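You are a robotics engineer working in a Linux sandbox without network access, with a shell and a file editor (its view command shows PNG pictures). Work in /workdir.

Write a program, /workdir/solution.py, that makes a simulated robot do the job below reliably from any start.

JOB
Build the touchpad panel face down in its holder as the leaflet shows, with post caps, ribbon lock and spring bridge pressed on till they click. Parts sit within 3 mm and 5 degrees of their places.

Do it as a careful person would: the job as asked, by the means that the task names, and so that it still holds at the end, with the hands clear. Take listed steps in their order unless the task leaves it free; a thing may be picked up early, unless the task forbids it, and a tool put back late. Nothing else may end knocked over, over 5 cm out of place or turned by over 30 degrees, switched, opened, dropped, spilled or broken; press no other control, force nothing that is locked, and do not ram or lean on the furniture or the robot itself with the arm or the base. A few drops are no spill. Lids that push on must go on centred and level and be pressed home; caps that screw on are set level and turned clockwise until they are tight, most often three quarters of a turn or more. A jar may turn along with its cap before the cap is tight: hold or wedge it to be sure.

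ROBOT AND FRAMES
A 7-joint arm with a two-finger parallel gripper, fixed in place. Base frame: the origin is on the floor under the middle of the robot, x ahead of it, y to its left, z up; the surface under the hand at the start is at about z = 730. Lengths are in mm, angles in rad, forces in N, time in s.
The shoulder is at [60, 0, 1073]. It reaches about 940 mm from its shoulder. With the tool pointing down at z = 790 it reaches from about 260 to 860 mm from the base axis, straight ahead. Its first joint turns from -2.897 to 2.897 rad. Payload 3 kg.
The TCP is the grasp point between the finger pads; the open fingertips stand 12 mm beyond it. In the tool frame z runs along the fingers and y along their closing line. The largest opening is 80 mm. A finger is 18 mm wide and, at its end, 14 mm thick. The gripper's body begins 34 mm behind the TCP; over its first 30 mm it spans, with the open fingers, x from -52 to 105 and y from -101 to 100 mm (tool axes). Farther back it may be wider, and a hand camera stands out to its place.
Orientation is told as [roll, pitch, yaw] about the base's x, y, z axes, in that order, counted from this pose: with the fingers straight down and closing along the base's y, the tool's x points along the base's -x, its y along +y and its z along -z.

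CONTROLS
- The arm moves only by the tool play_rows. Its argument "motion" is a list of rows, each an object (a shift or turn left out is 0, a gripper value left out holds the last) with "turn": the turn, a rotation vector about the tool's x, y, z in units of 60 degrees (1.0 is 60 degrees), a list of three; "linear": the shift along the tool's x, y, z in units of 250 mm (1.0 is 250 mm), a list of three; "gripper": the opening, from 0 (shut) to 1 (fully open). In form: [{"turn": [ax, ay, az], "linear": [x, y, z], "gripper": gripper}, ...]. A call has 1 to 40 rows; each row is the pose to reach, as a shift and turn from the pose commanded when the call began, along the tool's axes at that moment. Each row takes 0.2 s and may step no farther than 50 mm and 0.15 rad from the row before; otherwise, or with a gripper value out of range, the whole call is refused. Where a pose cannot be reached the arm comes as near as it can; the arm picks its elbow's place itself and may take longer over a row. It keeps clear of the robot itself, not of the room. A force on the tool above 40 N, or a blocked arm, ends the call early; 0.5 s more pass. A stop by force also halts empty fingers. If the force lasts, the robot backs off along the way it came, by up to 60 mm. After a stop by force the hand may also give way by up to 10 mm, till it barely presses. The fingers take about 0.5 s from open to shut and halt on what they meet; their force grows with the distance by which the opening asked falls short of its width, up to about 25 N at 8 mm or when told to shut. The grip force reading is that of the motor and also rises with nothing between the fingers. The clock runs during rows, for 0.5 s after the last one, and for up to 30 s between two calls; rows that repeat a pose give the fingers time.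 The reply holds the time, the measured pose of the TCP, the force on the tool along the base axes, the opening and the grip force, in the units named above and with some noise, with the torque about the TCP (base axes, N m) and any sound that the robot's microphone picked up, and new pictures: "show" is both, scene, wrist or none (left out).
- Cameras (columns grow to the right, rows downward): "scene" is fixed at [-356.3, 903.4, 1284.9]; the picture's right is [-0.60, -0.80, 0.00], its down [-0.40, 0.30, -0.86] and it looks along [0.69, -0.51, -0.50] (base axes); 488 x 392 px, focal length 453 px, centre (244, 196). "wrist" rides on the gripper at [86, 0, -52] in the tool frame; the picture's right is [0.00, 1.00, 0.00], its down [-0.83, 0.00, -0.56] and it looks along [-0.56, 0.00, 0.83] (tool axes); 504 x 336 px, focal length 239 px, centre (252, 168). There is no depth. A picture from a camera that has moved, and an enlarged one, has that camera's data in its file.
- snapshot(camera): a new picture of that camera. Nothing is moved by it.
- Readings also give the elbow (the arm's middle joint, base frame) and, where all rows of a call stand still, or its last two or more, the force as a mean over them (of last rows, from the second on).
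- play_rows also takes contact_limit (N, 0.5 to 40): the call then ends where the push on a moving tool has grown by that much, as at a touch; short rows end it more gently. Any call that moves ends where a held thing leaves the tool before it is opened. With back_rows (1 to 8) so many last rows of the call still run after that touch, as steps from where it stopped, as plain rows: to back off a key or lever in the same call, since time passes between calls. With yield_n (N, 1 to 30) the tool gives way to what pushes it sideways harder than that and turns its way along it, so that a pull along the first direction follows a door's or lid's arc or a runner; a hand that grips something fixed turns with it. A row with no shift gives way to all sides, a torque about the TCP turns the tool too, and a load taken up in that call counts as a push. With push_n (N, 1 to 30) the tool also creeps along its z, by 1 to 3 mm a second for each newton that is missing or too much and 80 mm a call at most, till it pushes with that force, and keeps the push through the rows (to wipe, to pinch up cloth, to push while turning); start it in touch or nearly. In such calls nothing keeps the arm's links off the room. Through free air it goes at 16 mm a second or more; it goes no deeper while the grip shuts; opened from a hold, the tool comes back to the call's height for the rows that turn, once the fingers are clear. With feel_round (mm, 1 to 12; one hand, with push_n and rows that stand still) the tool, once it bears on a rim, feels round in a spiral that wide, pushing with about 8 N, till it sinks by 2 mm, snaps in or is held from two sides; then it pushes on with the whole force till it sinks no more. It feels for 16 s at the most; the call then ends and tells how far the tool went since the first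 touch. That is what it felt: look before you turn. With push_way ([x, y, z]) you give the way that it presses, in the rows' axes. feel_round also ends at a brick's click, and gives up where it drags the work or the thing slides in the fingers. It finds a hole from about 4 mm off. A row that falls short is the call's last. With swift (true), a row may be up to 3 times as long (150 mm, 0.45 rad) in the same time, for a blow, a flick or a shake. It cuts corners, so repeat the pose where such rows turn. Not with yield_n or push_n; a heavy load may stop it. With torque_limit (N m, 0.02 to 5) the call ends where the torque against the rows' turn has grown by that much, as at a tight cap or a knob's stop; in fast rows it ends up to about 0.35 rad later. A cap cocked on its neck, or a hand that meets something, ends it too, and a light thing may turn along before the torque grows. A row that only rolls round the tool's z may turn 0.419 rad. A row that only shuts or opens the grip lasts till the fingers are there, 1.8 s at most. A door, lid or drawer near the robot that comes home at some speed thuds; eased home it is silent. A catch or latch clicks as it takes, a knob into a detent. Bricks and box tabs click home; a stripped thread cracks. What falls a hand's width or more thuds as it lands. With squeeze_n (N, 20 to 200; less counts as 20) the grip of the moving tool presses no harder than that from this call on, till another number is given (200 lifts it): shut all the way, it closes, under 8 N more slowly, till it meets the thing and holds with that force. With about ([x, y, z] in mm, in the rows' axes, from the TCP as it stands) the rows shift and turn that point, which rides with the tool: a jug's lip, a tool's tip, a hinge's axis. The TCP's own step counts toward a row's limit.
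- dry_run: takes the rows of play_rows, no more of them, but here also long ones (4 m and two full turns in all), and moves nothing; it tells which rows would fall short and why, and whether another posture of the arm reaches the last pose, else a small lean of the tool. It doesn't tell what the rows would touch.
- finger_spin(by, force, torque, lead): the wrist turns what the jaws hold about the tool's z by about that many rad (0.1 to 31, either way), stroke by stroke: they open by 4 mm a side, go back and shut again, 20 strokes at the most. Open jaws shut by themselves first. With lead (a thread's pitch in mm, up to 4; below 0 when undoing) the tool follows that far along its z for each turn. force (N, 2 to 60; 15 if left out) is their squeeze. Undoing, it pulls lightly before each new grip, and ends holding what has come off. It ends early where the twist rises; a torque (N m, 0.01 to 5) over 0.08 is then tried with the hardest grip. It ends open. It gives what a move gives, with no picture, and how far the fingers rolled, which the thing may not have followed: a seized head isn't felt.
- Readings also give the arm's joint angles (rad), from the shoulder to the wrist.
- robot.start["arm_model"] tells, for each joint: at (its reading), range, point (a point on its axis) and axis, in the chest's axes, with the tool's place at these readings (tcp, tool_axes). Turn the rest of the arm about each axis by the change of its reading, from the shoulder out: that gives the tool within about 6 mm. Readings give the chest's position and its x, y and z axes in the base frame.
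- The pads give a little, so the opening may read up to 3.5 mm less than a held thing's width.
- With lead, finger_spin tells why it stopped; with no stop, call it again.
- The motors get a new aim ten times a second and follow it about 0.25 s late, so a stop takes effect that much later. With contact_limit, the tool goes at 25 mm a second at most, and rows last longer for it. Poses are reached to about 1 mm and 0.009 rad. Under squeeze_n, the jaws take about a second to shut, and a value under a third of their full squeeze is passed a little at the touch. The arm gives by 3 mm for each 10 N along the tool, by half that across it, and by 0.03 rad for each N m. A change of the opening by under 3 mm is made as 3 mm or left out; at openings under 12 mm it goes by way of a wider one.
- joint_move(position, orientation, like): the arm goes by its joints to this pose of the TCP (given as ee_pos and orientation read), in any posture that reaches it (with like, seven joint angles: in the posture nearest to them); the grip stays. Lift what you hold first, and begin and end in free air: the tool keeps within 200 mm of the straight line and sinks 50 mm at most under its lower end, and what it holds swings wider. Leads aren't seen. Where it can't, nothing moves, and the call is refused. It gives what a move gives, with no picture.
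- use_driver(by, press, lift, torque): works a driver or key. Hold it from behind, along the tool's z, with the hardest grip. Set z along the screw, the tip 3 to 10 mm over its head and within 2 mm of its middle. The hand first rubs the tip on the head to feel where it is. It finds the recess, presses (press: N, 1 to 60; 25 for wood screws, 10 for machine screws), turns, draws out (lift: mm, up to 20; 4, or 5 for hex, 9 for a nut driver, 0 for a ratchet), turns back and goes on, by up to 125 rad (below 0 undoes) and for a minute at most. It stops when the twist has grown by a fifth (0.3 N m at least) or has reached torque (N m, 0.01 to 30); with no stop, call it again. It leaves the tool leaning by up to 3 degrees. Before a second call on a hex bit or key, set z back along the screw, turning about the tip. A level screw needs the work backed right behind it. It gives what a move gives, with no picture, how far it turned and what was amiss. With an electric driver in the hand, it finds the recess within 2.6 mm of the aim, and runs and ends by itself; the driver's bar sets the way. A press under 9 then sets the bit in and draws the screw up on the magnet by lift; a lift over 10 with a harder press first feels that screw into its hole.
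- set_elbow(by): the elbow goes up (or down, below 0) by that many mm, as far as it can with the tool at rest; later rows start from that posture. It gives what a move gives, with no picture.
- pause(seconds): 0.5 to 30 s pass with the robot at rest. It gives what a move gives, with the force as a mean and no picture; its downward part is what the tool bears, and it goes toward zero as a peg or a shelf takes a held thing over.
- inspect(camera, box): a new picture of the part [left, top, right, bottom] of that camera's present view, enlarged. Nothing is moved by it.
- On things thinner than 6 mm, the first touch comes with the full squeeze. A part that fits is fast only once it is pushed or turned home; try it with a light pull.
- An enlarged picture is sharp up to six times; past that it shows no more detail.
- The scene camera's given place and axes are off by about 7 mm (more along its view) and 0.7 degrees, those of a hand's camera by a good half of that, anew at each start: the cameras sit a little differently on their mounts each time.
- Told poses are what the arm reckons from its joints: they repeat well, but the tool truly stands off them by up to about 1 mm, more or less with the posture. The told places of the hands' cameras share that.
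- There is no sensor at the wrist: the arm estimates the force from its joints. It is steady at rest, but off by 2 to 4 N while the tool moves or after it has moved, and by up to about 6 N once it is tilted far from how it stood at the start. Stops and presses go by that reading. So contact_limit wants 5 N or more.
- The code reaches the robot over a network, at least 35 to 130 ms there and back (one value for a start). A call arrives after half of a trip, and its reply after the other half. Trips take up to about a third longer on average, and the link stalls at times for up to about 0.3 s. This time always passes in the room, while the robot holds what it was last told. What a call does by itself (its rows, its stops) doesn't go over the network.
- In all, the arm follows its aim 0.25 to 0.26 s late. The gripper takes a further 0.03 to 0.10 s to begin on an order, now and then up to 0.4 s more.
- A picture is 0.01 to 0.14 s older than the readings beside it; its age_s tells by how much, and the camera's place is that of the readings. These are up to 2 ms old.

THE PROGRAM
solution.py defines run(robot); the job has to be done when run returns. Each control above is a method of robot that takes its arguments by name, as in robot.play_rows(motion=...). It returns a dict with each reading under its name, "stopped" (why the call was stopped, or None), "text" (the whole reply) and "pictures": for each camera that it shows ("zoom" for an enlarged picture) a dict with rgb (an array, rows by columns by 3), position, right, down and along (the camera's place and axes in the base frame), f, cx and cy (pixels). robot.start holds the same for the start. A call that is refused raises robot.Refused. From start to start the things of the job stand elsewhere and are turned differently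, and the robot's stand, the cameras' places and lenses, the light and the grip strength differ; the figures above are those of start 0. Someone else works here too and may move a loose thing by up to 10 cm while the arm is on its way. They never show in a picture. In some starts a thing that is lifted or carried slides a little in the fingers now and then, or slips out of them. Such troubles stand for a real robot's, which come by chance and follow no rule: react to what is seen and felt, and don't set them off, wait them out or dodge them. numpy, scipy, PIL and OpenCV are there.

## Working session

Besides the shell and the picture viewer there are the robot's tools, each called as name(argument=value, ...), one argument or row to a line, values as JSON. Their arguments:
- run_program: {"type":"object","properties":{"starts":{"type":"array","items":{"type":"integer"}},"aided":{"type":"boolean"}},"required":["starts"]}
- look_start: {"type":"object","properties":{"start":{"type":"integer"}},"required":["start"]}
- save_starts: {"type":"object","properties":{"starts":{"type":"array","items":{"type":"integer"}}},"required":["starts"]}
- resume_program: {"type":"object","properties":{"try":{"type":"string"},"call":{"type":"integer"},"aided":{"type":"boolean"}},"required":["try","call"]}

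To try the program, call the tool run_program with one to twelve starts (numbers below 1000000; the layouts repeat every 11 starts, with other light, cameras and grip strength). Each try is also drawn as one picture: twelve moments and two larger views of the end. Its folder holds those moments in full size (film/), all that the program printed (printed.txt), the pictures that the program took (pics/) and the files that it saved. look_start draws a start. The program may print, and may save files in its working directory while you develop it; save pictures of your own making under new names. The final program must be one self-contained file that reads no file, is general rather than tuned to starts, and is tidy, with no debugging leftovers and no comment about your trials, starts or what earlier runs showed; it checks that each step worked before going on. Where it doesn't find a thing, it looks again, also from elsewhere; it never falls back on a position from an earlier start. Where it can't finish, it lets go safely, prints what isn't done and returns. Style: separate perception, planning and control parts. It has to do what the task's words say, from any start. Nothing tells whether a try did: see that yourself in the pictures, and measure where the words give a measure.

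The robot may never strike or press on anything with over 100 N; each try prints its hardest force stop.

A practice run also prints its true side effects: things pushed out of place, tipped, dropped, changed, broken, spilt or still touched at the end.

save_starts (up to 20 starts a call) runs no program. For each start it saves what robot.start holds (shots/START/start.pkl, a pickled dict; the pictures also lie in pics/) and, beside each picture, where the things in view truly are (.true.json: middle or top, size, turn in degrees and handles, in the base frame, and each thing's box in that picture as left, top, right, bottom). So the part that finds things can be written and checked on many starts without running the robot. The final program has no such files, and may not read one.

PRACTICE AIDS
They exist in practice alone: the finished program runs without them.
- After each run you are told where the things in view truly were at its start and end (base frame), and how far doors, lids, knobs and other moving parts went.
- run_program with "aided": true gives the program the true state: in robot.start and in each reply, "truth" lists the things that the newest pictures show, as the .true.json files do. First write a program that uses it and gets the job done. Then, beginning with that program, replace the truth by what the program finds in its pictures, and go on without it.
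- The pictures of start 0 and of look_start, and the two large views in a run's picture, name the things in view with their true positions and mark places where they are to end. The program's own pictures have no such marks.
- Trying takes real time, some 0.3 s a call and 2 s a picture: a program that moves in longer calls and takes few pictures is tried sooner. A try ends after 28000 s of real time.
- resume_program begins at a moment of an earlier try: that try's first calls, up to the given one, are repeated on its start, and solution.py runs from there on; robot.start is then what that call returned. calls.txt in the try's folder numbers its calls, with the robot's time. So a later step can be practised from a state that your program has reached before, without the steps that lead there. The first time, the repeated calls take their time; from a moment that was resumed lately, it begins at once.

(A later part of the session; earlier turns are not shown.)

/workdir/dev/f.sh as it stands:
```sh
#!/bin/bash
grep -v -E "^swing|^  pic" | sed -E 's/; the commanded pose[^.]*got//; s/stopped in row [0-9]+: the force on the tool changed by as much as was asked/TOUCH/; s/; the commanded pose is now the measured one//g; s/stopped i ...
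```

run_program(
  starts=[102,103,104,105,106,107,108,109,110,111,112,113],
  aided=true,
)

```text
start 102: the program ran to its end; ended at 538 s after 389 calls; force stops 0; side effects: none; picture: runs/029_start102/film.png
truly, at the start (base frame, mm): display lens middle [35.0, 533.0, 737.0], turned 175.0 degrees; touchpad middle [618.0, 279.0, 745.0], turned -52.0 degrees; backing plate middle [259.0, 791.0, 736.0], turned 61.0 degrees; circuit board middle [179.0, 594.0, 742.0], turned 130.0 degrees; grey spacer middle [325.0, 297.0, 738.0], turned -162.0 degrees; grey spacer middle [357.0, 732.0, 738.0], turned 72.0 degrees; grey spacer middle [309.0, 391.0, 738.0], turned -51.0 degrees; grey spacer middle [347.0, 327.0, 738.0], turned 116.0 degrees; door button middle [695.0, 104.0, 742.0], turned -131.0 degrees; post cap middle [521.0, 484.0, 736.0], turned 104.0 degrees; post cap middle [445.0, 138.0, 736.0], turned 138.0 degrees; post cap middle [455.0, 573.0, 736.0], turned -37.0 degrees; post cap middle [449.0, 243.0, 736.0], turned -129.0 degrees; ribbon lock middle [262.0, 316.0, 737.0], turned 126.0 degrees; spring bridge middle [555.0, 222.0, 743.0], turned 46.0 degrees; blue plug middle [-14.0, 711.0, 736.0], turned -45.0 degrees
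truly, at the end (base frame, mm): display lens middle [352.0, 502.0, 743.0], turned 135.0 degrees; backing plate middle [395.0, 461.0, 750.0], turned -45.0 degrees; circuit board middle [396.0, 460.0, 773.0], turned -45.0 degrees; grey spacer middle [486.0, 431.0, 753.0], turned -144.0 degrees; grey spacer middle [425.0, 369.0, 753.0], turned 69.0 degrees; grey spacer middle [305.0, 490.0, 753.0], turned -64.0 degrees; grey spacer middle [365.0, 551.0, 753.0], turned -156.0 degrees; door button middle [491.0, 365.0, 748.0], turned -45.0 degrees; button spring middle [491.0, 365.0, 759.0], turned 122.0 degrees; post cap middle [365.0, 551.0, 770.0], turned 107.0 degrees; post cap middle [486.0, 430.0, 770.0], turned 168.0 degrees; post cap middle [305.0, 490.0, 770.0], turned -8.0 degrees; post cap middle [425.0, 370.0, 770.0], turned -113.0 degrees; ribbon lock middle [440.0, 416.0, 770.0], turned 136.0 degrees; spring bridge middle [491.0, 365.0, 765.0], turned 135.0 degrees; panel frame middle [421.0, 435.0, 753.0], turned -45.0 degrees
The touchpad panel is built.

start 103: the program ran to its end; ended at 682 s after 454 calls; force stops 1, the hardest at 40 N; side effects: none; picture: runs/029_start103/film.png
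truly, at the start (base frame, mm): display lens middle [82.0, 639.0, 737.0], turned -140.0 degrees; touchpad middle [790.0, 368.0, 745.0], turned 46.0 degrees; backing plate middle [322.0, 819.0, 736.0], turned 70.0 degrees; circuit board middle [257.0, 525.0, 742.0], turned -121.0 degrees; grey spacer middle [664.0, 499.0, 738.0], turned -90.0 degrees; grey spacer middle [411.0, 695.0, 738.0], turned 91.0 degrees; grey spacer middle [402.0, 436.0, 738.0], turned 145.0 degrees; grey spacer middle [422.0, 379.0, 738.0], turned 175.0 degrees; door button middle [549.0, 209.0, 742.0], turned -142.0 degrees; button spring middle [664.0, 350.0, 738.0], turned -117.0 degrees; post cap middle [675.0, 261.0, 736.0], turned -158.0 degrees; post cap middle [600.0, 245.0, 736.0], turned -114.0 degrees; post cap middle [515.0, 637.0, 736.0], turned -47.0 degrees; post cap middle [769.0, 450.0, 736.0], turned 112.0 degrees; ribbon lock middle [442.0, 255.0, 737.0], turned -150.0 degrees; spring bridge middle [769.0, 217.0, 743.0], turned 25.0 degrees
truly, at the end (base frame, mm): display lens middle [459.0, 537.0, 743.0], turned 135.0 degrees; backing plate middle [501.0, 494.0, 750.0], turned -45.0 degrees; circuit board middle [502.0, 494.0, 773.0], turned -45.0 degrees; grey spacer middle [592.0, 465.0, 753.0], turned -90.0 degrees; grey spacer middle [531.0, 404.0, 753.0], turned 74.0 degrees; grey spacer middle [411.0, 524.0, 753.0], turned -115.0 degrees; grey spacer middle [471.0, 585.0, 753.0], turned 175.0 degrees; door button middle [596.0, 399.0, 748.0], turned -45.0 degrees; button spring middle [596.0, 400.0, 759.0], turned -42.0 degrees; post cap middle [531.0, 404.0, 770.0], turned -148.0 degrees; post cap middle [471.0, 585.0, 770.0], turned -99.0 degrees; post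 cap middle [411.0, 524.0, 770.0], turned -27.0 degrees; post cap middle [592.0, 465.0, 770.0], turned 156.0 degrees; ribbon lock middle [545.0, 450.0, 770.0], turned 136.0 degrees; spring bridge middle [597.0, 399.0, 765.0], turned 135.0 degrees; panel frame middle [527.0, 469.0, 753.0], turned -45.0 degrees
Trouble: the backing plate slipped out of the fingers.
The touchpad panel is built.

start 104: the program ran to its end; ended at 561 s after 398 calls; force stops 0; side effects: none; picture: runs/029_start104/film.png
truly, at the start (base frame, mm): display lens middle [389.0, 677.0, 737.0], turned -50.0 degrees; touchpad middle [689.0, 320.0, 745.0], turned -25.0 degrees; backing plate middle [305.0, 829.0, 736.0], turned 90.0 degrees; circuit board middle [202.0, 552.0, 742.0], turned -27.0 degrees; grey spacer middle [360.0, 420.0, 738.0], turned 22.0 degrees; grey spacer middle [401.0, 372.0, 738.0], turned 110.0 degrees; grey spacer middle [623.0, 258.0, 738.0], turned -140.0 degrees; grey spacer middle [497.0, 306.0, 738.0], turned 125.0 degrees; door button middle [824.0, 219.0, 742.0], turned 114.0 degrees; button spring middle [671.0, 145.0, 738.0], turned 97.0 degrees; post cap middle [553.0, 308.0, 736.0], turned -105.0 degrees; post cap middle [437.0, 422.0, 736.0], turned 27.0 degrees; post cap middle [510.0, 616.0, 736.0], turned -39.0 degrees; post cap middle [326.0, 388.0, 736.0], turned -11.0 degrees; ribbon lock middle [605.0, 541.0, 737.0], turned -156.0 degrees; spring bridge middle [547.0, 223.0, 743.0], turned -124.0 degrees
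truly, at the end (base frame, mm): display lens middle [423.0, 573.0, 743.0], turned -45.0 degrees; backing plate middle [466.0, 530.0, 750.0], turned -45.0 degrees; circuit board middle [467.0, 530.0, 773.0], turned -45.0 degrees; grey spacer middle [375.0, 560.0, 753.0], turned 8.0 degrees; grey spacer middle [436.0, 621.0, 753.0], turned -159.0 degrees; grey spacer middle [557.0, 501.0, 753.0], turned -111.0 degrees; grey spacer middle [496.0, 440.0, 753.0], turned 124.0 degrees; door button middle [561.0, 436.0, 748.0], turned 135.0 degrees; button spring middle [562.0, 437.0, 759.0], turned 127.0 degrees; post cap middle [556.0, 501.0, 770.0], turned -119.0 degrees; post cap middle [436.0, 621.0, 770.0], turned 24.0 degrees; post cap middle [375.0, 560.0, 770.0], turned -37.0 degrees; post cap middle [496.0, 440.0, 770.0], turned -24.0 degrees; ribbon lock middle [511.0, 487.0, 770.0], turned 135.0 degrees; spring bridge middle [561.0, 435.0, 765.0], turned -45.0 degrees; panel frame middle [491.0, 505.0, 753.0], turned -45.0 degrees
The touchpad panel is built.

start 105: the program ran to its end; ended at 591 s after 407 calls; force stops 0; side effects: none; picture: runs/029_start105/film.png
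truly, at the start (base frame, mm): display lens middle [333.0, 573.0, 737.0], turned -5.0 degrees; touchpad middle [641.0, 178.0, 745.0], turned -132.0 degrees; backing plate middle [238.0, 684.0, 736.0], turned 69.0 degrees; circuit board middle [80.0, 473.0, 742.0], turned 125.0 degrees; grey spacer middle [406.0, 532.0, 738.0], turned -61.0 degrees; grey spacer middle [182.0, 349.0, 738.0], turned -89.0 degrees; grey spacer middle [280.0, 228.0, 738.0], turned 75.0 degrees; grey spacer middle [324.0, 248.0, 738.0], turned 26.0 degrees; door button middle [528.0, 197.0, 742.0], turned 128.0 degrees; button spring middle [778.0, 58.0, 738.0], turned 172.0 degrees; post cap middle [502.0, -23.0, 736.0], turned 32.0 degrees; post cap middle [555.0, -12.0, 736.0], turned -20.0 degrees; post cap middle [320.0, 311.0, 736.0], turned -157.0 degrees; post cap middle [482.0, 36.0, 736.0], turned 27.0 degrees; ribbon lock middle [822.0, 294.0, 737.0], turned 123.0 degrees; spring bridge middle [731.0, 0.0, 743.0], turned 92.0 degrees
truly, at the end (base frame, mm): display lens middle [353.0, 431.0, 743.0], turned -45.0 degrees; backing plate middle [395.0, 389.0, 750.0], turned -45.0 degrees; circuit board middle [396.0, 389.0, 773.0], turned -45.0 degrees; grey spacer middle [305.0, 418.0, 753.0], turned -70.0 degrees; grey spacer middle [366.0, 480.0, 753.0], turned -24.0 degrees; grey spacer middle [487.0, 360.0, 753.0], turned 68.0 degrees; grey spacer middle [426.0, 299.0, 753.0], turned 24.0 degrees; door button middle [491.0, 294.0, 748.0], turned 135.0 degrees; button spring middle [491.0, 295.0, 759.0], turned -113.0 degrees; post cap middle [425.0, 298.0, 770.0], turned 77.0 degrees; post cap middle [486.0, 359.0, 770.0], turned 23.0 degrees; post cap middle [305.0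, 419.0, 770.0], turned -157.0 degrees; post cap middle [366.0, 479.0, 770.0], turned 70.0 degrees; ribbon lock middle [440.0, 345.0, 770.0], turned 134.0 degrees; spring bridge middle [491.0, 293.0, 765.0], turned 135.0 degrees; panel frame middle [421.0, 363.0, 753.0], turned -45.0 degrees
The touchpad panel is built.

start 106: the program ran to its end; ended at 560 s after 413 calls; force stops 0; side effects: none; picture: runs/029_start106/film.png
truly, at the start (base frame, mm): display lens middle [116.0, 657.0, 737.0], turned 57.0 degrees; touchpad middle [650.0, 213.0, 745.0], turned -144.0 degrees; backing plate middle [318.0, 804.0, 736.0], turned -17.0 degrees; circuit board middle [233.0, 570.0, 742.0], turned 53.0 degrees; grey spacer middle [117.0, 585.0, 738.0], turned -66.0 degrees; grey spacer middle [581.0, 643.0, 738.0], turned 50.0 degrees; grey spacer middle [436.0, 398.0, 738.0], turned -152.0 degrees; grey spacer middle [504.0, 649.0, 738.0], turned 9.0 degrees; door button middle [594.0, 309.0, 742.0], turned 124.0 degrees; button spring middle [286.0, 478.0, 738.0], turned 100.0 degrees; post cap middle [390.0, 370.0, 736.0], turned -137.0 degrees; post cap middle [639.0, 531.0, 736.0], turned 67.0 degrees; ribbon lock middle [378.0, 321.0, 737.0], turned 8.0 degrees; spring bridge middle [752.0, 91.0, 743.0], turned -158.0 degrees; blue plug middle [56.0, 782.0, 736.0], turned -45.0 degrees
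truly, at the end (base frame, mm): display lens middle [423.0, 573.0, 743.0], turned -45.0 degrees; backing plate middle [466.0, 531.0, 750.0], turned -45.0 degrees; circuit board middle [466.0, 531.0, 773.0], turned -45.0 degrees; grey spacer middle [496.0, 441.0, 753.0], turned -111.0 degrees; grey spacer middle [557.0, 501.0, 753.0], turned 51.0 degrees; grey spacer middle [437.0, 622.0, 753.0], turned -66.0 degrees; grey spacer middle [375.0, 560.0, 753.0], turned -6.0 degrees; door button middle [562.0, 435.0, 748.0], turned 135.0 degrees; button spring middle [561.0, 436.0, 759.0], turned 86.0 degrees; post cap middle [436.0, 621.0, 770.0], turned -137.0 degrees; post cap middle [376.0, 560.0, 770.0], turned 68.0 degrees; post cap middle [496.0, 440.0, 770.0], turned -123.0 degrees; post cap middle [557.0, 501.0, 770.0], turned -107.0 degrees; ribbon lock middle [510.0, 487.0, 770.0], turned -45.0 degrees; spring bridge middle [561.0, 435.0, 765.0], turned -45.0 degrees; panel frame middle [491.0, 505.0, 753.0], turned -45.0 degrees
The touchpad panel is built.

start 107: the program ran to its end; ended at 509 s after 376 calls; force stops 0; side effects: none; picture: runs/029_start107/film.png
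truly, at the start (base frame, mm): display lens middle [462.0, 497.0, 737.0], turned 158.0 degrees; touchpad middle [648.0, -140.0, 745.0], turned 161.0 degrees; backing plate middle [663.0, 396.0, 736.0], turned -170.0 degrees; circuit board middle [483.0, 345.0, 742.0], turned -86.0 degrees; grey spacer middle [455.0, -118.0, 738.0], turned -112.0 degrees; grey spacer middle [476.0, -178.0, 738.0], turned -133.0 degrees; grey spacer middle [439.0, 113.0, 738.0], turned 57.0 degrees; grey spacer middle [482.0, -6.0, 738.0], turned 120.0 degrees; door button middle [543.0, -130.0, 742.0], turned 170.0 degrees; button spring middle [777.0, 44.0, 738.0], turned -52.0 degrees; post cap middle [525.0, 15.0, 736.0], turned 66.0 degrees; post cap middle [483.0, -211.0, 736.0], turned 89.0 degrees; post cap middle [545.0, 101.0, 736.0], turned -120.0 degrees; post cap middle [776.0, 133.0, 736.0], turned -79.0 degrees; ribbon lock middle [508.0, 152.0, 737.0], turned 172.0 degrees; spring bridge middle [637.0, -268.0, 743.0], turned -71.0 degrees
truly, at the end (base frame, mm): backing plate middle [655.0, 147.0, 750.0], turned -90.0 degrees; circuit board middle [655.0, 147.0, 773.0], turned -90.0 degrees; grey spacer middle [612.0, 61.0, 753.0], turned -111.0 degrees; grey spacer middle [698.0, 61.0, 753.0], turned -69.0 degrees; grey spacer middle [612.0, 232.0, 753.0], turned -151.0 degrees; door button middle [655.0, 12.0, 748.0], turned -90.0 degrees; button spring middle [655.0, 12.0, 759.0], turned -53.0 degrees; post cap middle [612.0, 62.0, 770.0], turned 67.0 degrees; post cap middle [698.0, 61.0, 770.0], turned 114.0 degrees; post cap middle [698.0, 231.0, 770.0], turned -113.0 degrees; post cap middle [612.0, 232.0, 770.0], turned -94.0 degrees; ribbon lock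 middle [655.0, 85.0, 770.0], turned 90.0 degrees; spring bridge middle [655.0, 12.0, 765.0], turned -90.0 degrees; panel frame middle [655.0, 111.0, 753.0], turned -90.0 degrees; leaflet middle [913.0, 162.0, 863.0], turned -86.0 degrees
Trouble: the grey spacer could not be gripped.
The touchpad panel is built.

start 108: the program ran to its end; ended at 520 s after 387 calls; force stops 0; side effects: none; picture: runs/029_start108/film.png
truly, at the start (base frame, mm): display lens middle [11.0, 614.0, 737.0], turned -17.0 degrees; touchpad middle [672.0, 293.0, 745.0], turned 163.0 degrees; backing plate middle [257.0, 766.0, 736.0], turned 51.0 degrees; circuit board middle [164.0, 562.0, 742.0], turned 141.0 degrees; grey spacer middle [114.0, 481.0, 738.0], turned 175.0 degrees; grey spacer middle [417.0, 229.0, 738.0], turned -21.0 degrees; grey spacer middle [133.0, 429.0, 738.0], turned 105.0 degrees; grey spacer middle [571.0, 209.0, 738.0], turned -120.0 degrees; door button middle [559.0, 473.0, 742.0], turned 97.0 degrees; button spring middle [344.0, 217.0, 738.0], turned 120.0 degrees; post cap middle [511.0, 262.0, 736.0], turned -64.0 degrees; post cap middle [382.0, 310.0, 736.0], turned 127.0 degrees; post cap middle [236.0, 381.0, 736.0], turned -178.0 degrees; ribbon lock middle [526.0, 92.0, 737.0], turned -1.0 degrees; spring bridge middle [718.0, 101.0, 743.0], turned -166.0 degrees; blue plug middle [-14.0, 711.0, 736.0], turned -45.0 degrees
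truly, at the end (base frame, mm): display lens middle [353.0, 501.0, 743.0], turned -45.0 degrees; backing plate middle [395.0, 459.0, 750.0], turned -45.0 degrees; circuit board middle [396.0, 459.0, 773.0], turned -45.0 degrees; grey spacer middle [425.0, 369.0, 753.0], turned 129.0 degrees; grey spacer middle [305.0, 489.0, 753.0], turned 83.0 degrees; grey spacer middle [366.0, 550.0, 753.0], turned 157.0 degrees; grey spacer middle [486.0, 430.0, 753.0], turned -90.0 degrees; door button middle [491.0, 363.0, 748.0], turned 135.0 degrees; button spring middle [490.0, 364.0, 759.0], turned 134.0 degrees; post cap middle [425.0, 369.0, 770.0], turned 14.0 degrees; post cap middle [304.0, 489.0, 770.0], turned 127.0 degrees; post cap middle [365.0, 550.0, 770.0], turned 167.0 degrees; post cap middle [485.0, 430.0, 770.0], turned 91.0 degrees; ribbon lock middle [440.0, 415.0, 770.0], turned -46.0 degrees; spring bridge middle [491.0, 364.0, 765.0], turned -45.0 degrees; panel frame middle [420.0, 434.0, 753.0], turned -45.0 degrees
Trouble: the post cap could not be gripped.
The touchpad panel is built.

start 109: the program ran to its end; ended at 579 s after 389 calls; force stops 0; side effects: none; picture: runs/029_start109/film.png
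truly, at the start (base frame, mm): display lens middle [-13.0, 567.0, 737.0], turned -116.0 degrees; touchpad middle [568.0, 212.0, 745.0], turned -128.0 degrees; backing plate middle [327.0, 717.0, 736.0], turned 5.0 degrees; circuit board middle [195.0, 532.0, 742.0], turned 123.0 degrees; grey spacer middle [493.0, 529.0, 738.0], turned 150.0 degrees; grey spacer middle [268.0, 374.0, 738.0], turned -92.0 degrees; grey spacer middle [351.0, 269.0, 738.0], turned 103.0 degrees; grey spacer middle [549.0, 469.0, 738.0], turned -67.0 degrees; door button middle [744.0, 140.0, 742.0], turned -130.0 degrees; button spring middle [879.0, 292.0, 738.0], turned 62.0 degrees; post cap middle [443.0, 566.0, 736.0], turned -97.0 degrees; post cap middle [386.0, 250.0, 736.0], turned -96.0 degrees; post cap middle [579.0, 73.0, 736.0], turned 7.0 degrees; post cap middle [604.0, 422.0, 736.0], turned -101.0 degrees; ribbon lock middle [672.0, 264.0, 737.0], turned -109.0 degrees; spring bridge middle [644.0, 38.0, 743.0], turned -81.0 degrees
truly, at the end (base frame, mm): display lens middle [388.0, 467.0, 743.0], turned 135.0 degrees; backing plate middle [431.0, 425.0, 750.0], turned -45.0 degrees; circuit board middle [430.0, 425.0, 773.0], turned -45.0 degrees; grey spacer middle [340.0, 455.0, 753.0], turned -117.0 degrees; grey spacer middle [401.0, 516.0, 753.0], turned -24.0 degrees; grey spacer middle [521.0, 395.0, 753.0], turned 132.0 degrees; grey spacer middle [460.0, 334.0, 753.0], turned -67.0 degrees; door button middle [526.0, 330.0, 748.0], turned -45.0 degrees; button spring middle [526.0, 329.0, 759.0], turned 2.0 degrees; post cap middle [340.0, 455.0, 770.0], turned -79.0 degrees; post cap middle [401.0, 515.0, 770.0], turned -99.0 degrees; post cap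 middle [521.0, 395.0, 770.0], turned 81.0 degrees; post cap middle [460.0, 334.0, 770.0], turned -104.0 degrees; ribbon lock middle [474.0, 381.0, 770.0], turned -45.0 degrees; spring bridge middle [526.0, 329.0, 765.0], turned -45.0 degrees; panel frame middle [456.0, 399.0, 753.0], turned -45.0 degrees
The touchpad panel is built.

start 110: the program ran to its end; ended at 628 s after 444 calls; force stops 0; side effects: none; picture: runs/029_start110/film.png
truly, at the start (base frame, mm): display lens middle [241.0, 592.0, 737.0], turned 75.0 degrees; touchpad middle [641.0, 350.0, 745.0], turned -137.0 degrees; backing plate middle [283.0, 810.0, 736.0], turned -48.0 degrees; circuit board middle [96.0, 582.0, 742.0], turned 134.0 degrees; grey spacer middle [234.0, 349.0, 738.0], turned 11.0 degrees; grey spacer middle [174.0, 639.0, 738.0], turned 27.0 degrees; grey spacer middle [533.0, 219.0, 738.0], turned -106.0 degrees; grey spacer middle [178.0, 465.0, 738.0], turned -37.0 degrees; door button middle [730.0, 271.0, 742.0], turned -16.0 degrees; button spring middle [379.0, 309.0, 738.0], turned 77.0 degrees; post cap middle [625.0, 245.0, 736.0], turned -14.0 degrees; post cap middle [537.0, 120.0, 736.0], turned -29.0 degrees; post cap middle [276.0, 414.0, 736.0], turned -27.0 degrees; post cap middle [331.0, 239.0, 736.0], turned 96.0 degrees; ribbon lock middle [275.0, 327.0, 737.0], turned -74.0 degrees; spring bridge middle [652.0, 155.0, 743.0], turned -136.0 degrees
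truly, at the end (base frame, mm): display lens middle [352.0, 503.0, 743.0], turned 135.0 degrees; backing plate middle [395.0, 460.0, 750.0], turned -45.0 degrees; circuit board middle [395.0, 461.0, 773.0], turned -45.0 degrees; grey spacer middle [305.0, 490.0, 753.0], turned -50.0 degrees; grey spacer middle [424.0, 369.0, 753.0], turned -3.0 degrees; grey spacer middle [485.0, 431.0, 753.0], turned -91.0 degrees; grey spacer middle [365.0, 550.0, 753.0], turned 24.0 degrees; door button middle [490.0, 365.0, 748.0], turned -45.0 degrees; button spring middle [490.0, 365.0, 759.0], turned 77.0 degrees; post cap middle [424.0, 370.0, 770.0], turned 1.0 degrees; post cap middle [485.0, 431.0, 770.0], turned 2.0 degrees; post cap middle [304.0, 490.0, 770.0], turned 144.0 degrees; post cap middle [365.0, 551.0, 770.0], turned 96.0 degrees; ribbon lock middle [439.0, 417.0, 770.0], turned -45.0 degrees; spring bridge middle [490.0, 365.0, 765.0], turned -45.0 degrees; panel frame middle [420.0, 435.0, 753.0], turned -45.0 degrees
Trouble: the post cap slipped out of the fingers.
Trouble: the post cap slipped out of the fingers.
The touchpad panel is built.

start 111: the program ran to its end; ended at 564 s after 390 calls; force stops 0; side effects: none; picture: runs/029_start111/film.png
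truly, at the start (base frame, mm): display lens middle [214.0, 591.0, 737.0], turned 73.0 degrees; touchpad middle [709.0, 273.0, 745.0], turned 166.0 degrees; backing plate middle [301.0, 727.0, 736.0], turned 83.0 degrees; circuit board middle [249.0, 387.0, 742.0], turned -60.0 degrees; grey spacer middle [424.0, 122.0, 738.0], turned 34.0 degrees; grey spacer middle [286.0, 510.0, 738.0], turned -55.0 degrees; grey spacer middle [600.0, 474.0, 738.0], turned 86.0 degrees; grey spacer middle [457.0, 194.0, 738.0], turned -81.0 degrees; door button middle [832.0, 178.0, 742.0], turned 145.0 degrees; button spring middle [781.0, -10.0, 738.0], turned -99.0 degrees; post cap middle [363.0, 259.0, 736.0], turned 156.0 degrees; post cap middle [634.0, -60.0, 736.0], turned -157.0 degrees; post cap middle [444.0, 252.0, 736.0], turned 24.0 degrees; post cap middle [556.0, 418.0, 736.0], turned 138.0 degrees; ribbon lock middle [689.0, 22.0, 737.0], turned -45.0 degrees; spring bridge middle [608.0, 163.0, 743.0], turned 93.0 degrees
truly, at the end (base frame, mm): display lens middle [423.0, 431.0, 743.0], turned -45.0 degrees; backing plate middle [466.0, 389.0, 750.0], turned -45.0 degrees; circuit board middle [466.0, 389.0, 773.0], turned -45.0 degrees; grey spacer middle [557.0, 360.0, 753.0], turned 63.0 degrees; grey spacer middle [436.0, 480.0, 753.0], turned -69.0 degrees; grey spacer middle [375.0, 419.0, 753.0], turned 175.0 degrees; grey spacer middle [496.0, 299.0, 753.0], turned -65.0 degrees; door button middle [561.0, 293.0, 748.0], turned 135.0 degrees; button spring middle [561.0, 294.0, 759.0], turned -24.0 degrees; post cap middle [436.0, 479.0, 770.0], turned 156.0 degrees; post cap middle [496.0, 298.0, 770.0], turned -112.0 degrees; post cap middle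 [375.0, 418.0, 770.0], turned 39.0 degrees; post cap middle [556.0, 359.0, 770.0], turned -39.0 degrees; ribbon lock middle [510.0, 345.0, 770.0], turned -44.0 degrees; spring bridge middle [562.0, 293.0, 765.0], turned 135.0 degrees; panel frame middle [491.0, 363.0, 753.0], turned -45.0 degrees
The touchpad panel is built.

start 112: the program ran to its end; ended at 511 s after 381 calls; force stops 0; side effects: none; picture: runs/029_start112/film.png
truly, at the start (base frame, mm): display lens middle [550.0, 606.0, 737.0], turned -160.0 degrees; touchpad middle [739.0, -158.0, 745.0], turned 172.0 degrees; backing plate middle [691.0, 537.0, 736.0], turned -175.0 degrees; circuit board middle [476.0, 422.0, 742.0], turned 108.0 degrees; grey spacer middle [460.0, 551.0, 738.0], turned -138.0 degrees; grey spacer middle [469.0, 43.0, 738.0], turned 122.0 degrees; grey spacer middle [460.0, -85.0, 738.0], turned -66.0 degrees; grey spacer middle [629.0, 410.0, 738.0], turned 153.0 degrees; door button middle [666.0, -33.0, 742.0], turned -68.0 degrees; post cap middle [537.0, -87.0, 736.0], turned 42.0 degrees; post cap middle [571.0, -117.0, 736.0], turned -95.0 degrees; post cap middle [601.0, -217.0, 736.0], turned -52.0 degrees; post cap middle [484.0, -16.0, 736.0], turned -154.0 degrees; ribbon lock middle [611.0, -103.0, 737.0], turned -179.0 degrees; spring bridge middle [387.0, -85.0, 743.0], turned 8.0 degrees; panel frame middle [604.0, 160.0, 753.0], turned -90.0 degrees
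truly, at the end (base frame, mm): display lens middle [604.0, 257.0, 743.0], turned 90.0 degrees; backing plate middle [605.0, 197.0, 750.0], turned -90.0 degrees; circuit board middle [605.0, 197.0, 773.0], turned -90.0 degrees; grey spacer middle [562.0, 112.0, 753.0], turned 147.0 degrees; grey spacer middle [562.0, 282.0, 753.0], turned 121.0 degrees; grey spacer middle [648.0, 112.0, 753.0], turned -51.0 degrees; grey spacer middle [648.0, 283.0, 753.0], turned -147.0 degrees; door button middle [604.0, 61.0, 748.0], turned -90.0 degrees; button spring middle [604.0, 61.0, 759.0], turned -2.0 degrees; post cap middle [648.0, 282.0, 770.0], turned 58.0 degrees; post cap middle [562.0, 112.0, 770.0], turned -80.0 degrees; post cap middle [648.0, 112.0, 770.0], turned -37.0 degrees; post cap middle [562.0, 282.0, 770.0], turned -154.0 degrees; ribbon lock middle [605.0, 135.0, 770.0], turned -90.0 degrees; spring bridge middle [605.0, 62.0, 765.0], turned 90.0 degrees; panel frame middle [605.0, 161.0, 753.0], turned -90.0 degrees
The touchpad panel is built.

start 113: the program ran to its end; ended at 585 s after 396 calls; force stops 0; side effects: none; picture: runs/029_start113/film.png
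truly, at the start (base frame, mm): display lens middle [35.0, 533.0, 737.0], turned 175.0 degrees; touchpad middle [618.0, 279.0, 745.0], turned -52.0 degrees; backing plate middle [259.0, 791.0, 736.0], turned 61.0 degrees; circuit board middle [179.0, 594.0, 742.0], turned 130.0 degrees; grey spacer middle [325.0, 297.0, 738.0], turned -162.0 degrees; grey spacer middle [357.0, 732.0, 738.0], turned 72.0 degrees; grey spacer middle [309.0, 391.0, 738.0], turned -51.0 degrees; grey spacer middle [347.0, 327.0, 738.0], turned 116.0 degrees; door button middle [695.0, 104.0, 742.0], turned -131.0 degrees; post cap middle [521.0, 484.0, 736.0], turned 104.0 degrees; post cap middle [445.0, 138.0, 736.0], turned 138.0 degrees; post cap middle [455.0, 573.0, 736.0], turned -37.0 degrees; post cap middle [449.0, 243.0, 736.0], turned -129.0 degrees; ribbon lock middle [262.0, 316.0, 737.0], turned 126.0 degrees; spring bridge middle [555.0, 222.0, 743.0], turned 46.0 degrees; panel frame middle [420.0, 434.0, 753.0], turned -45.0 degrees
truly, at the end (base frame, mm): display lens middle [352.0, 503.0, 743.0], turned 135.0 degrees; backing plate middle [394.0, 461.0, 750.0], turned -45.0 degrees; circuit board middle [394.0, 461.0, 773.0], turned -45.0 degrees; grey spacer middle [485.0, 431.0, 753.0], turned -155.0 degrees; grey spacer middle [424.0, 370.0, 753.0], turned 68.0 degrees; grey spacer middle [304.0, 490.0, 753.0], turned -68.0 degrees; door button middle [490.0, 365.0, 748.0], turned -45.0 degrees; button spring middle [490.0, 365.0, 759.0], turned 122.0 degrees; post cap middle [364.0, 551.0, 770.0], turned 112.0 degrees; post cap middle [485.0, 431.0, 770.0], turned 168.0 degrees; post cap middle [304.0, 490.0, 770.0], turned -7.0 degrees; post cap middle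 [424.0, 370.0, 770.0], turned -110.0 degrees; ribbon lock middle [438.0, 417.0, 770.0], turned 135.0 degrees; spring bridge middle [490.0, 365.0, 765.0], turned 135.0 degrees; panel frame middle [420.0, 435.0, 753.0], turned -45.0 degrees; leaflet middle [633.0, 619.0, 863.0], turned -48.0 degrees
The touchpad panel is built.
```

```bash
cd /workdir; ls runs/029_start103; grep FORCESTOP runs/029_*/log.txt | cut -c1-260; for s in 107 108; do echo == $s; cat runs/029_start$s/log.txt | dev/f.sh 170 | grep -B6 -A8 "^FAIL"; done
```

```text
calls.txt
d
film
film.png
log.txt
pics
printed.txt
solution.py
runs/029_start103/log.txt:FORCESTOP 647.7 stops so far: 1, the hardest at 40 N ['mount', 'insert', 'shift', 'move', 'play'] stopped in row 7: the force on the tool passed its limit at 40 N (the readings a [-0.5 -0.3  0. ]
== 107
fetch grey spacer  [  -3. -215.    0.]
again grey spacer 16 [0.4, 0.86, [0.93, 0.86, 1.  , 1.  , 1.  , 4.35], 0.4, 0.85, [0.92, 0.86, 1.  , 1.  , 1.  , 4.35]]
coil 0.035
examined grey spacer [-0.4 0.0 0.0|0.000 0.000 -0.000] True T-0.2 0.1 0.3 yaw 0 tilt 0
soft 0.0 [-0.1  0.   0. ] 
take 179.3 [-0.3 -0.0 -0.6|-0.000 -0.002 -0.003] 0.0 0.1 None
FAIL the grey spacer could not be gripped
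fetch grey spacer  [  -3. -215.    0.]
again grey spacer 16 [0.0, 0.0, [0.  , 0.  , 1.  , 1.  , 1.  , 4.34]]
again grey spacer 130 [92.3, 0.67, [0.73, 0.84, 1.  , 1.  , 1.  , 1.57], 116.9, 0.0, [0.29, 0.95, 0.  , 1.  , 1.  , 2.01], 0.0, 0.0, [0.  , 0.  , 1.  , 1.  , 1.  , 1.45]]
examined grey spacer [-22.4 -89.6 0.0|0.000 0.000 -0.000] False T0.2 -0.6 0.3 yaw 0 tilt 0
fetch grey spacer  [  89. -213.    0.]
again grey spacer 16 [0.4, 0.82, [0.88, 0.87, 1.  , 1.  , 1.  , 4.37], 0.4, 0.82, [0.88, 0.87, 1.  , 1.  , 1.  , 4.37]]
coil 0.029
examined grey spacer [-0.4 -0.1 0.0|0.000 0.000 0.000] True T0.6 -0.4 0.3 yaw 0 tilt 0
== 108
STEP post cap 49, 43, 27.6 352.9
fetch post cap  [ 324. -110.    0.]
again post cap 16 [1.3, 0.83, [0.88, 0.91, 0.99, 1.  , 1.  , 4.63], 1.3, 0.83, [0.88, 0.91, 0.99, 1.  , 1.  , 4.63]]
examined post cap [-1.2 -0.7 0.0|0.000 0.000 -0.000] True T0.1 0.3 0.0 yaw 0 tilt 0
soft 0.0 [-1.2 -0.5  0. ] 
take 363.1 [-0.3 0.3 0.4|-0.000 -0.005 -0.000] 0.0 0.1 None
FAIL the post cap could not be gripped
fetch post cap  [ 324. -112.    0.]
again post cap 16 [0.0, 0.0, [0.  , 0.  , 1.  , 1.  , 1.  , 4.63]]
again post cap 130 [75.9, 0.63, [0.69, 0.83, 1.  , 1.  , 1.  , 1.21], 0.0, 0.0, [0.  , 0.  , 1.  , 1.  , 1.  , 1.54]]
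examined post cap [74.0 -16.5 0.0|0.000 0.000 -0.000] False T-0.6 0.5 0.0 yaw 0 tilt 0
fetch post cap  [375. -55.   0.]
again post cap 16 [0.8, 0.83, [0.88, 0.91, 0.99, 1.  , 1.  , 4.64], 0.8, 0.83, [0.88, 0.91, 0.99, 1.  , 1.  , 4.64]]
examined post cap [-0.7 0.2 0.0|0.000 0.000 -0.000] True T0.2 0.5 0.0 yaw 0 tilt 0
soft 13.2 [0. 0. 0.] 
```

```bash
cd /workdir; for s in 103 110; do echo == $s; cat runs/029_start$s/log.txt | dev/f.sh 170 | grep -v -E "^(soft|again)" | awk '/^DROPPED/{f=22} f>0{print; f--}' | head -45; done
```

```text
== 103
DROPPED backing plate stopped in row 4: the held thing left the tool [-380.158    0.232   59.341]
FAIL the backing plate slipped out of the fingers
combed [[-380.0, -0.0, 0.0], 0.0, 0.75]
identified [-380.    0.    1.] 0.0 0.79 0.99, 664, 0.68, 1.0, 0.1 T-0.0 0.8 0.0 yaw 0 tilt 0
recover [3.14, 0.0, 0.0, 0.0, 0.0, 0.0, 12.0], 0.7 False
fetch backing plate  [-380.    0.    0.]
examined backing plate [-0.1 0.3 0.0|0.000 0.000 -0.000] True T0.3 0.7 0.0 yaw 0 tilt 0
take 273.4 [0.0 0.3 -0.3|-0.002 -0.000 0.005] 27.7 40.2 None
held [0.1 0.1 0.1|0.002 0.001 -0.002] 0.97 182 T-0.6 0.1 -0.0 yaw 1 tilt 0
held [-0.2 -0.0 0.1|0.000 0.000 0.000] 0.95 182 T-0.3 0.5 -0.5 yaw -0 tilt 0
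local frame [-0.0 0.0 0.0|0.000 0.000 -0.000] 0.0 0
hover 280.4 [-0.1 0.2 30.2|-0.002 -0.001 -0.002] F [-0.8, -0.7, -1.0] 27.4  
lower 284.1 [-0.2 0.5 -0.2|-0.002 -0.001 -0.002] F [-1.6, -0.7, 1.8] 27.4 TOUCH
placed [-0.2 -0.1 0.8|0.003 0.011 -0.000] 0.95 227 0.83 0.75 0.26 T0.6 0.2 0.0 yaw 0 tilt 0
STEP grey spacer -121, -43, 9 288.2
fetch grey spacer  [ -64. -112.    0.]
coil 0.028
examined grey spacer [-0.2 -0.0 0.0|0.000 0.000 -0.000] True T0.5 0.7 0.0 yaw 0 tilt 0
take 298.7 [0.2 -0.7 -0.6|-0.003 -0.002 -0.007] 11.0 40.9 None
held [-0.1 0.0 0.0|0.002 0.006 -0.000] 0.89 62 T-1.5 -0.0 -0.2 yaw 0 tilt 0
held [-0.2 0.0 0.2|0.000 -0.002 -0.000] 0.97 63 T-0.6 -0.6 -0.0 yaw 0 tilt 0
local frame [1.2 -0.3 -0.1|-0.000 -0.001 -0.001] 1.0 40
== 110
DROPPED post cap stopped in row 5: the held thing left the tool [ -88.314 -115.837   69.767]
FAIL the post cap slipped out of the fingers
combed [[-84.0, -105.0, 1.0], 1.57, 0.67]
identified [ -84. -104.    1.] 1.57 0.56 0.69, 180, 0.86, 1.0, 0.4 T0.9 -0.2 0.4 yaw -89 tilt 90
recover [3.14, 0.0, 0.0, 0.0, 0.0, 0.0, 12.0], 0.6 False
take 339.8 [-0.0 -0.0 -0.7|-0.003 -0.000 -0.001] 12.8 39.7 None
DROPPED post cap the held thing left the tool [-135.161 -135.692   51.967]
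FAIL the post cap slipped out of the fingers
combed [[-107.0, -164.0, 1.0], 1.57, 0.69]
identified [-108. -164.    1.] 1.57 0.54 0.65, 179, 0.88, 1.0, 0.2 T1.0 -0.3 0.2 yaw 89 tilt 90
recover tip False
take 373.2 [0.3 0.7 -0.6|-0.003 -0.001 -0.001] 12.8 38.9 None
set down [0.1 -0.2 -0.7|0.004 -0.004 0.000] [-109. -164.   -3.] 0.42
combed [[-107.0, -164.0, 0.0], 0.0, 0.71]
identified [-107. -164.   -0.] 0.0 0.75 0.89, 178, 0.91, 1.0, 0.1 T0.3 0.2 0.6 yaw 0 tilt 0
recover [-0.78, 0.0, 0.0, 0.0, 0.0, 0.0, 12.0], 0.6 False
fetch post cap  [-107. -164.    0.]
examined post cap [-0.1 0.0 0.0|0.000 0.000 0.000] True T0.4 0.2 0.6 yaw 0 tilt 0
take 415.7 [0.3 0.2 -0.1|-0.002 0.007 -0.007] 12.8 39.5 None
held [-0.6 -0.0 1.0|0.000 -0.005 0.000] 0.81 54 T-0.3 -0.5 -0.5 yaw 0 tilt 0
held [-0.2 0.0 0.7|0.001 0.003 0.000] 0.8 54 T-0.3 -1.1 -0.6 yaw 0 tilt 0
local frame [0.4 1.4 0.0|-0.000 -0.000 0.001] 0.92 38
hover 421.4 [-0.2 0.2 9.2|0.002 0.000 -0.000] F [-0.4, 1.4, -0.4] 12.8  
lower 422.8 [-0.3 -0.2 5.9|0.004 -0.001 -0.000] F [-1.2, 0.6, 1.2] 12.8 TOUCH
feel 430.3 [-0.7 -2.5 1.4|0.012 -0.002 0.001] F [-2.6, 1.7, 2.3] 12.8 SANK went: [-1.0, -2.0, 0.1] SANK
push 433.2 [-0.5 -0.7 0.4|0.018 -0.003 0.001] F [-5.6, -7.0, 26.1] 12.8  heard: snap
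placed [-0.5 -0.6 -0.7|0.002 0.000 0.000] 0.89 89 1.0 0.85 0 T0.4 -0.9 0.9 yaw 0 tilt 0
STEP post cap -121, 43, 27.6 439.2
```

```bash
cd /workdir; grep -h "^mount" runs/02[6-9]_*/log.txt | awk '{print $NF}' | sort | uniq -c; cat src/*.py | grep -v '#DBG' > /tmp/final.py; python3 -m py_compile /tmp/final.py && echo compiled; python3 -m pyflakes /tmp/final.py 2>&1 | head; python3 -m pycodestyle --version 2>&1 | head -1; awk 'length>120{print FILENAME":"FNR": "length}' src/*.py | while IFS=: read f n l; do sed -n ${n}p $f | grep -q '#DBG' || echo "$f:$n:$l"; done
python3 - <<'EOF'
import ast,re,collections
s=open('/tmp/final.py').read(); t=ast.parse(s)
names=[]
for n in ast.walk(t):
    if isinstance(n,(ast.FunctionDef,ast.ClassDef)): names.append(n.name)
    if isinstance(n,(ast.Import,ast.ImportFrom)): names+= [a.asname or a.name for a in n.names]
for n in t.body:
    if isinstance(n,ast.Assign):
        for x in ast.walk(n.targets[0]):
            if isinstance(x,ast.Name): names.append(x.id)
for n in ast.walk(t):
    if isinstance(n,ast.Attribute) and isinstance(n.ctx,ast.Store): names.append(n.attr)
print([n for n in set(names) if len(re.findall(r'\b'+n+r'\b',s))<2])
# unused locals / arguments
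for f in ast.walk(t):
    if isinstance(f,ast.FunctionDef):
        st={x.id for x in ast.walk(f) if isinstance(x,ast.Name) and isinstance(x.ctx,ast.Store)}|{a.arg for a in f.args.args}
        ld={x.id for x in ast.walk(f) if isinstance(x,ast.Name) and isinstance(x.ctx,ast.Load)}
        u=st-ld-{'_','self'}
        if u: print(f.name,u)
print(len(s.splitlines()), re.findall(r'\b(dbg|tag|say|err|finish)\b',s))
EOF
```

```text
     45 True
compiled
python3.13: No module named pyflakes
python3.13: No module named pycodestyle
src/c_parts.py:9: 132
src/c_parts.py:222: 125
src/e_finder.py:232: 124
src/e_finder.py:302: 126
src/e_finder.py:305: 122
src/e_finder.py:426: 121
src/f_planning.py:230: 130
src/f_planning.py:283: 124
src/g_control.py:69: 124
src/h_task.py:110: 121
src/h_task.py:146: 125
src/h_task.py:200: 121
src/h_task.py:207: 122
src/h_task.py:345: 122
['__add__', 'run']
2183 []
```

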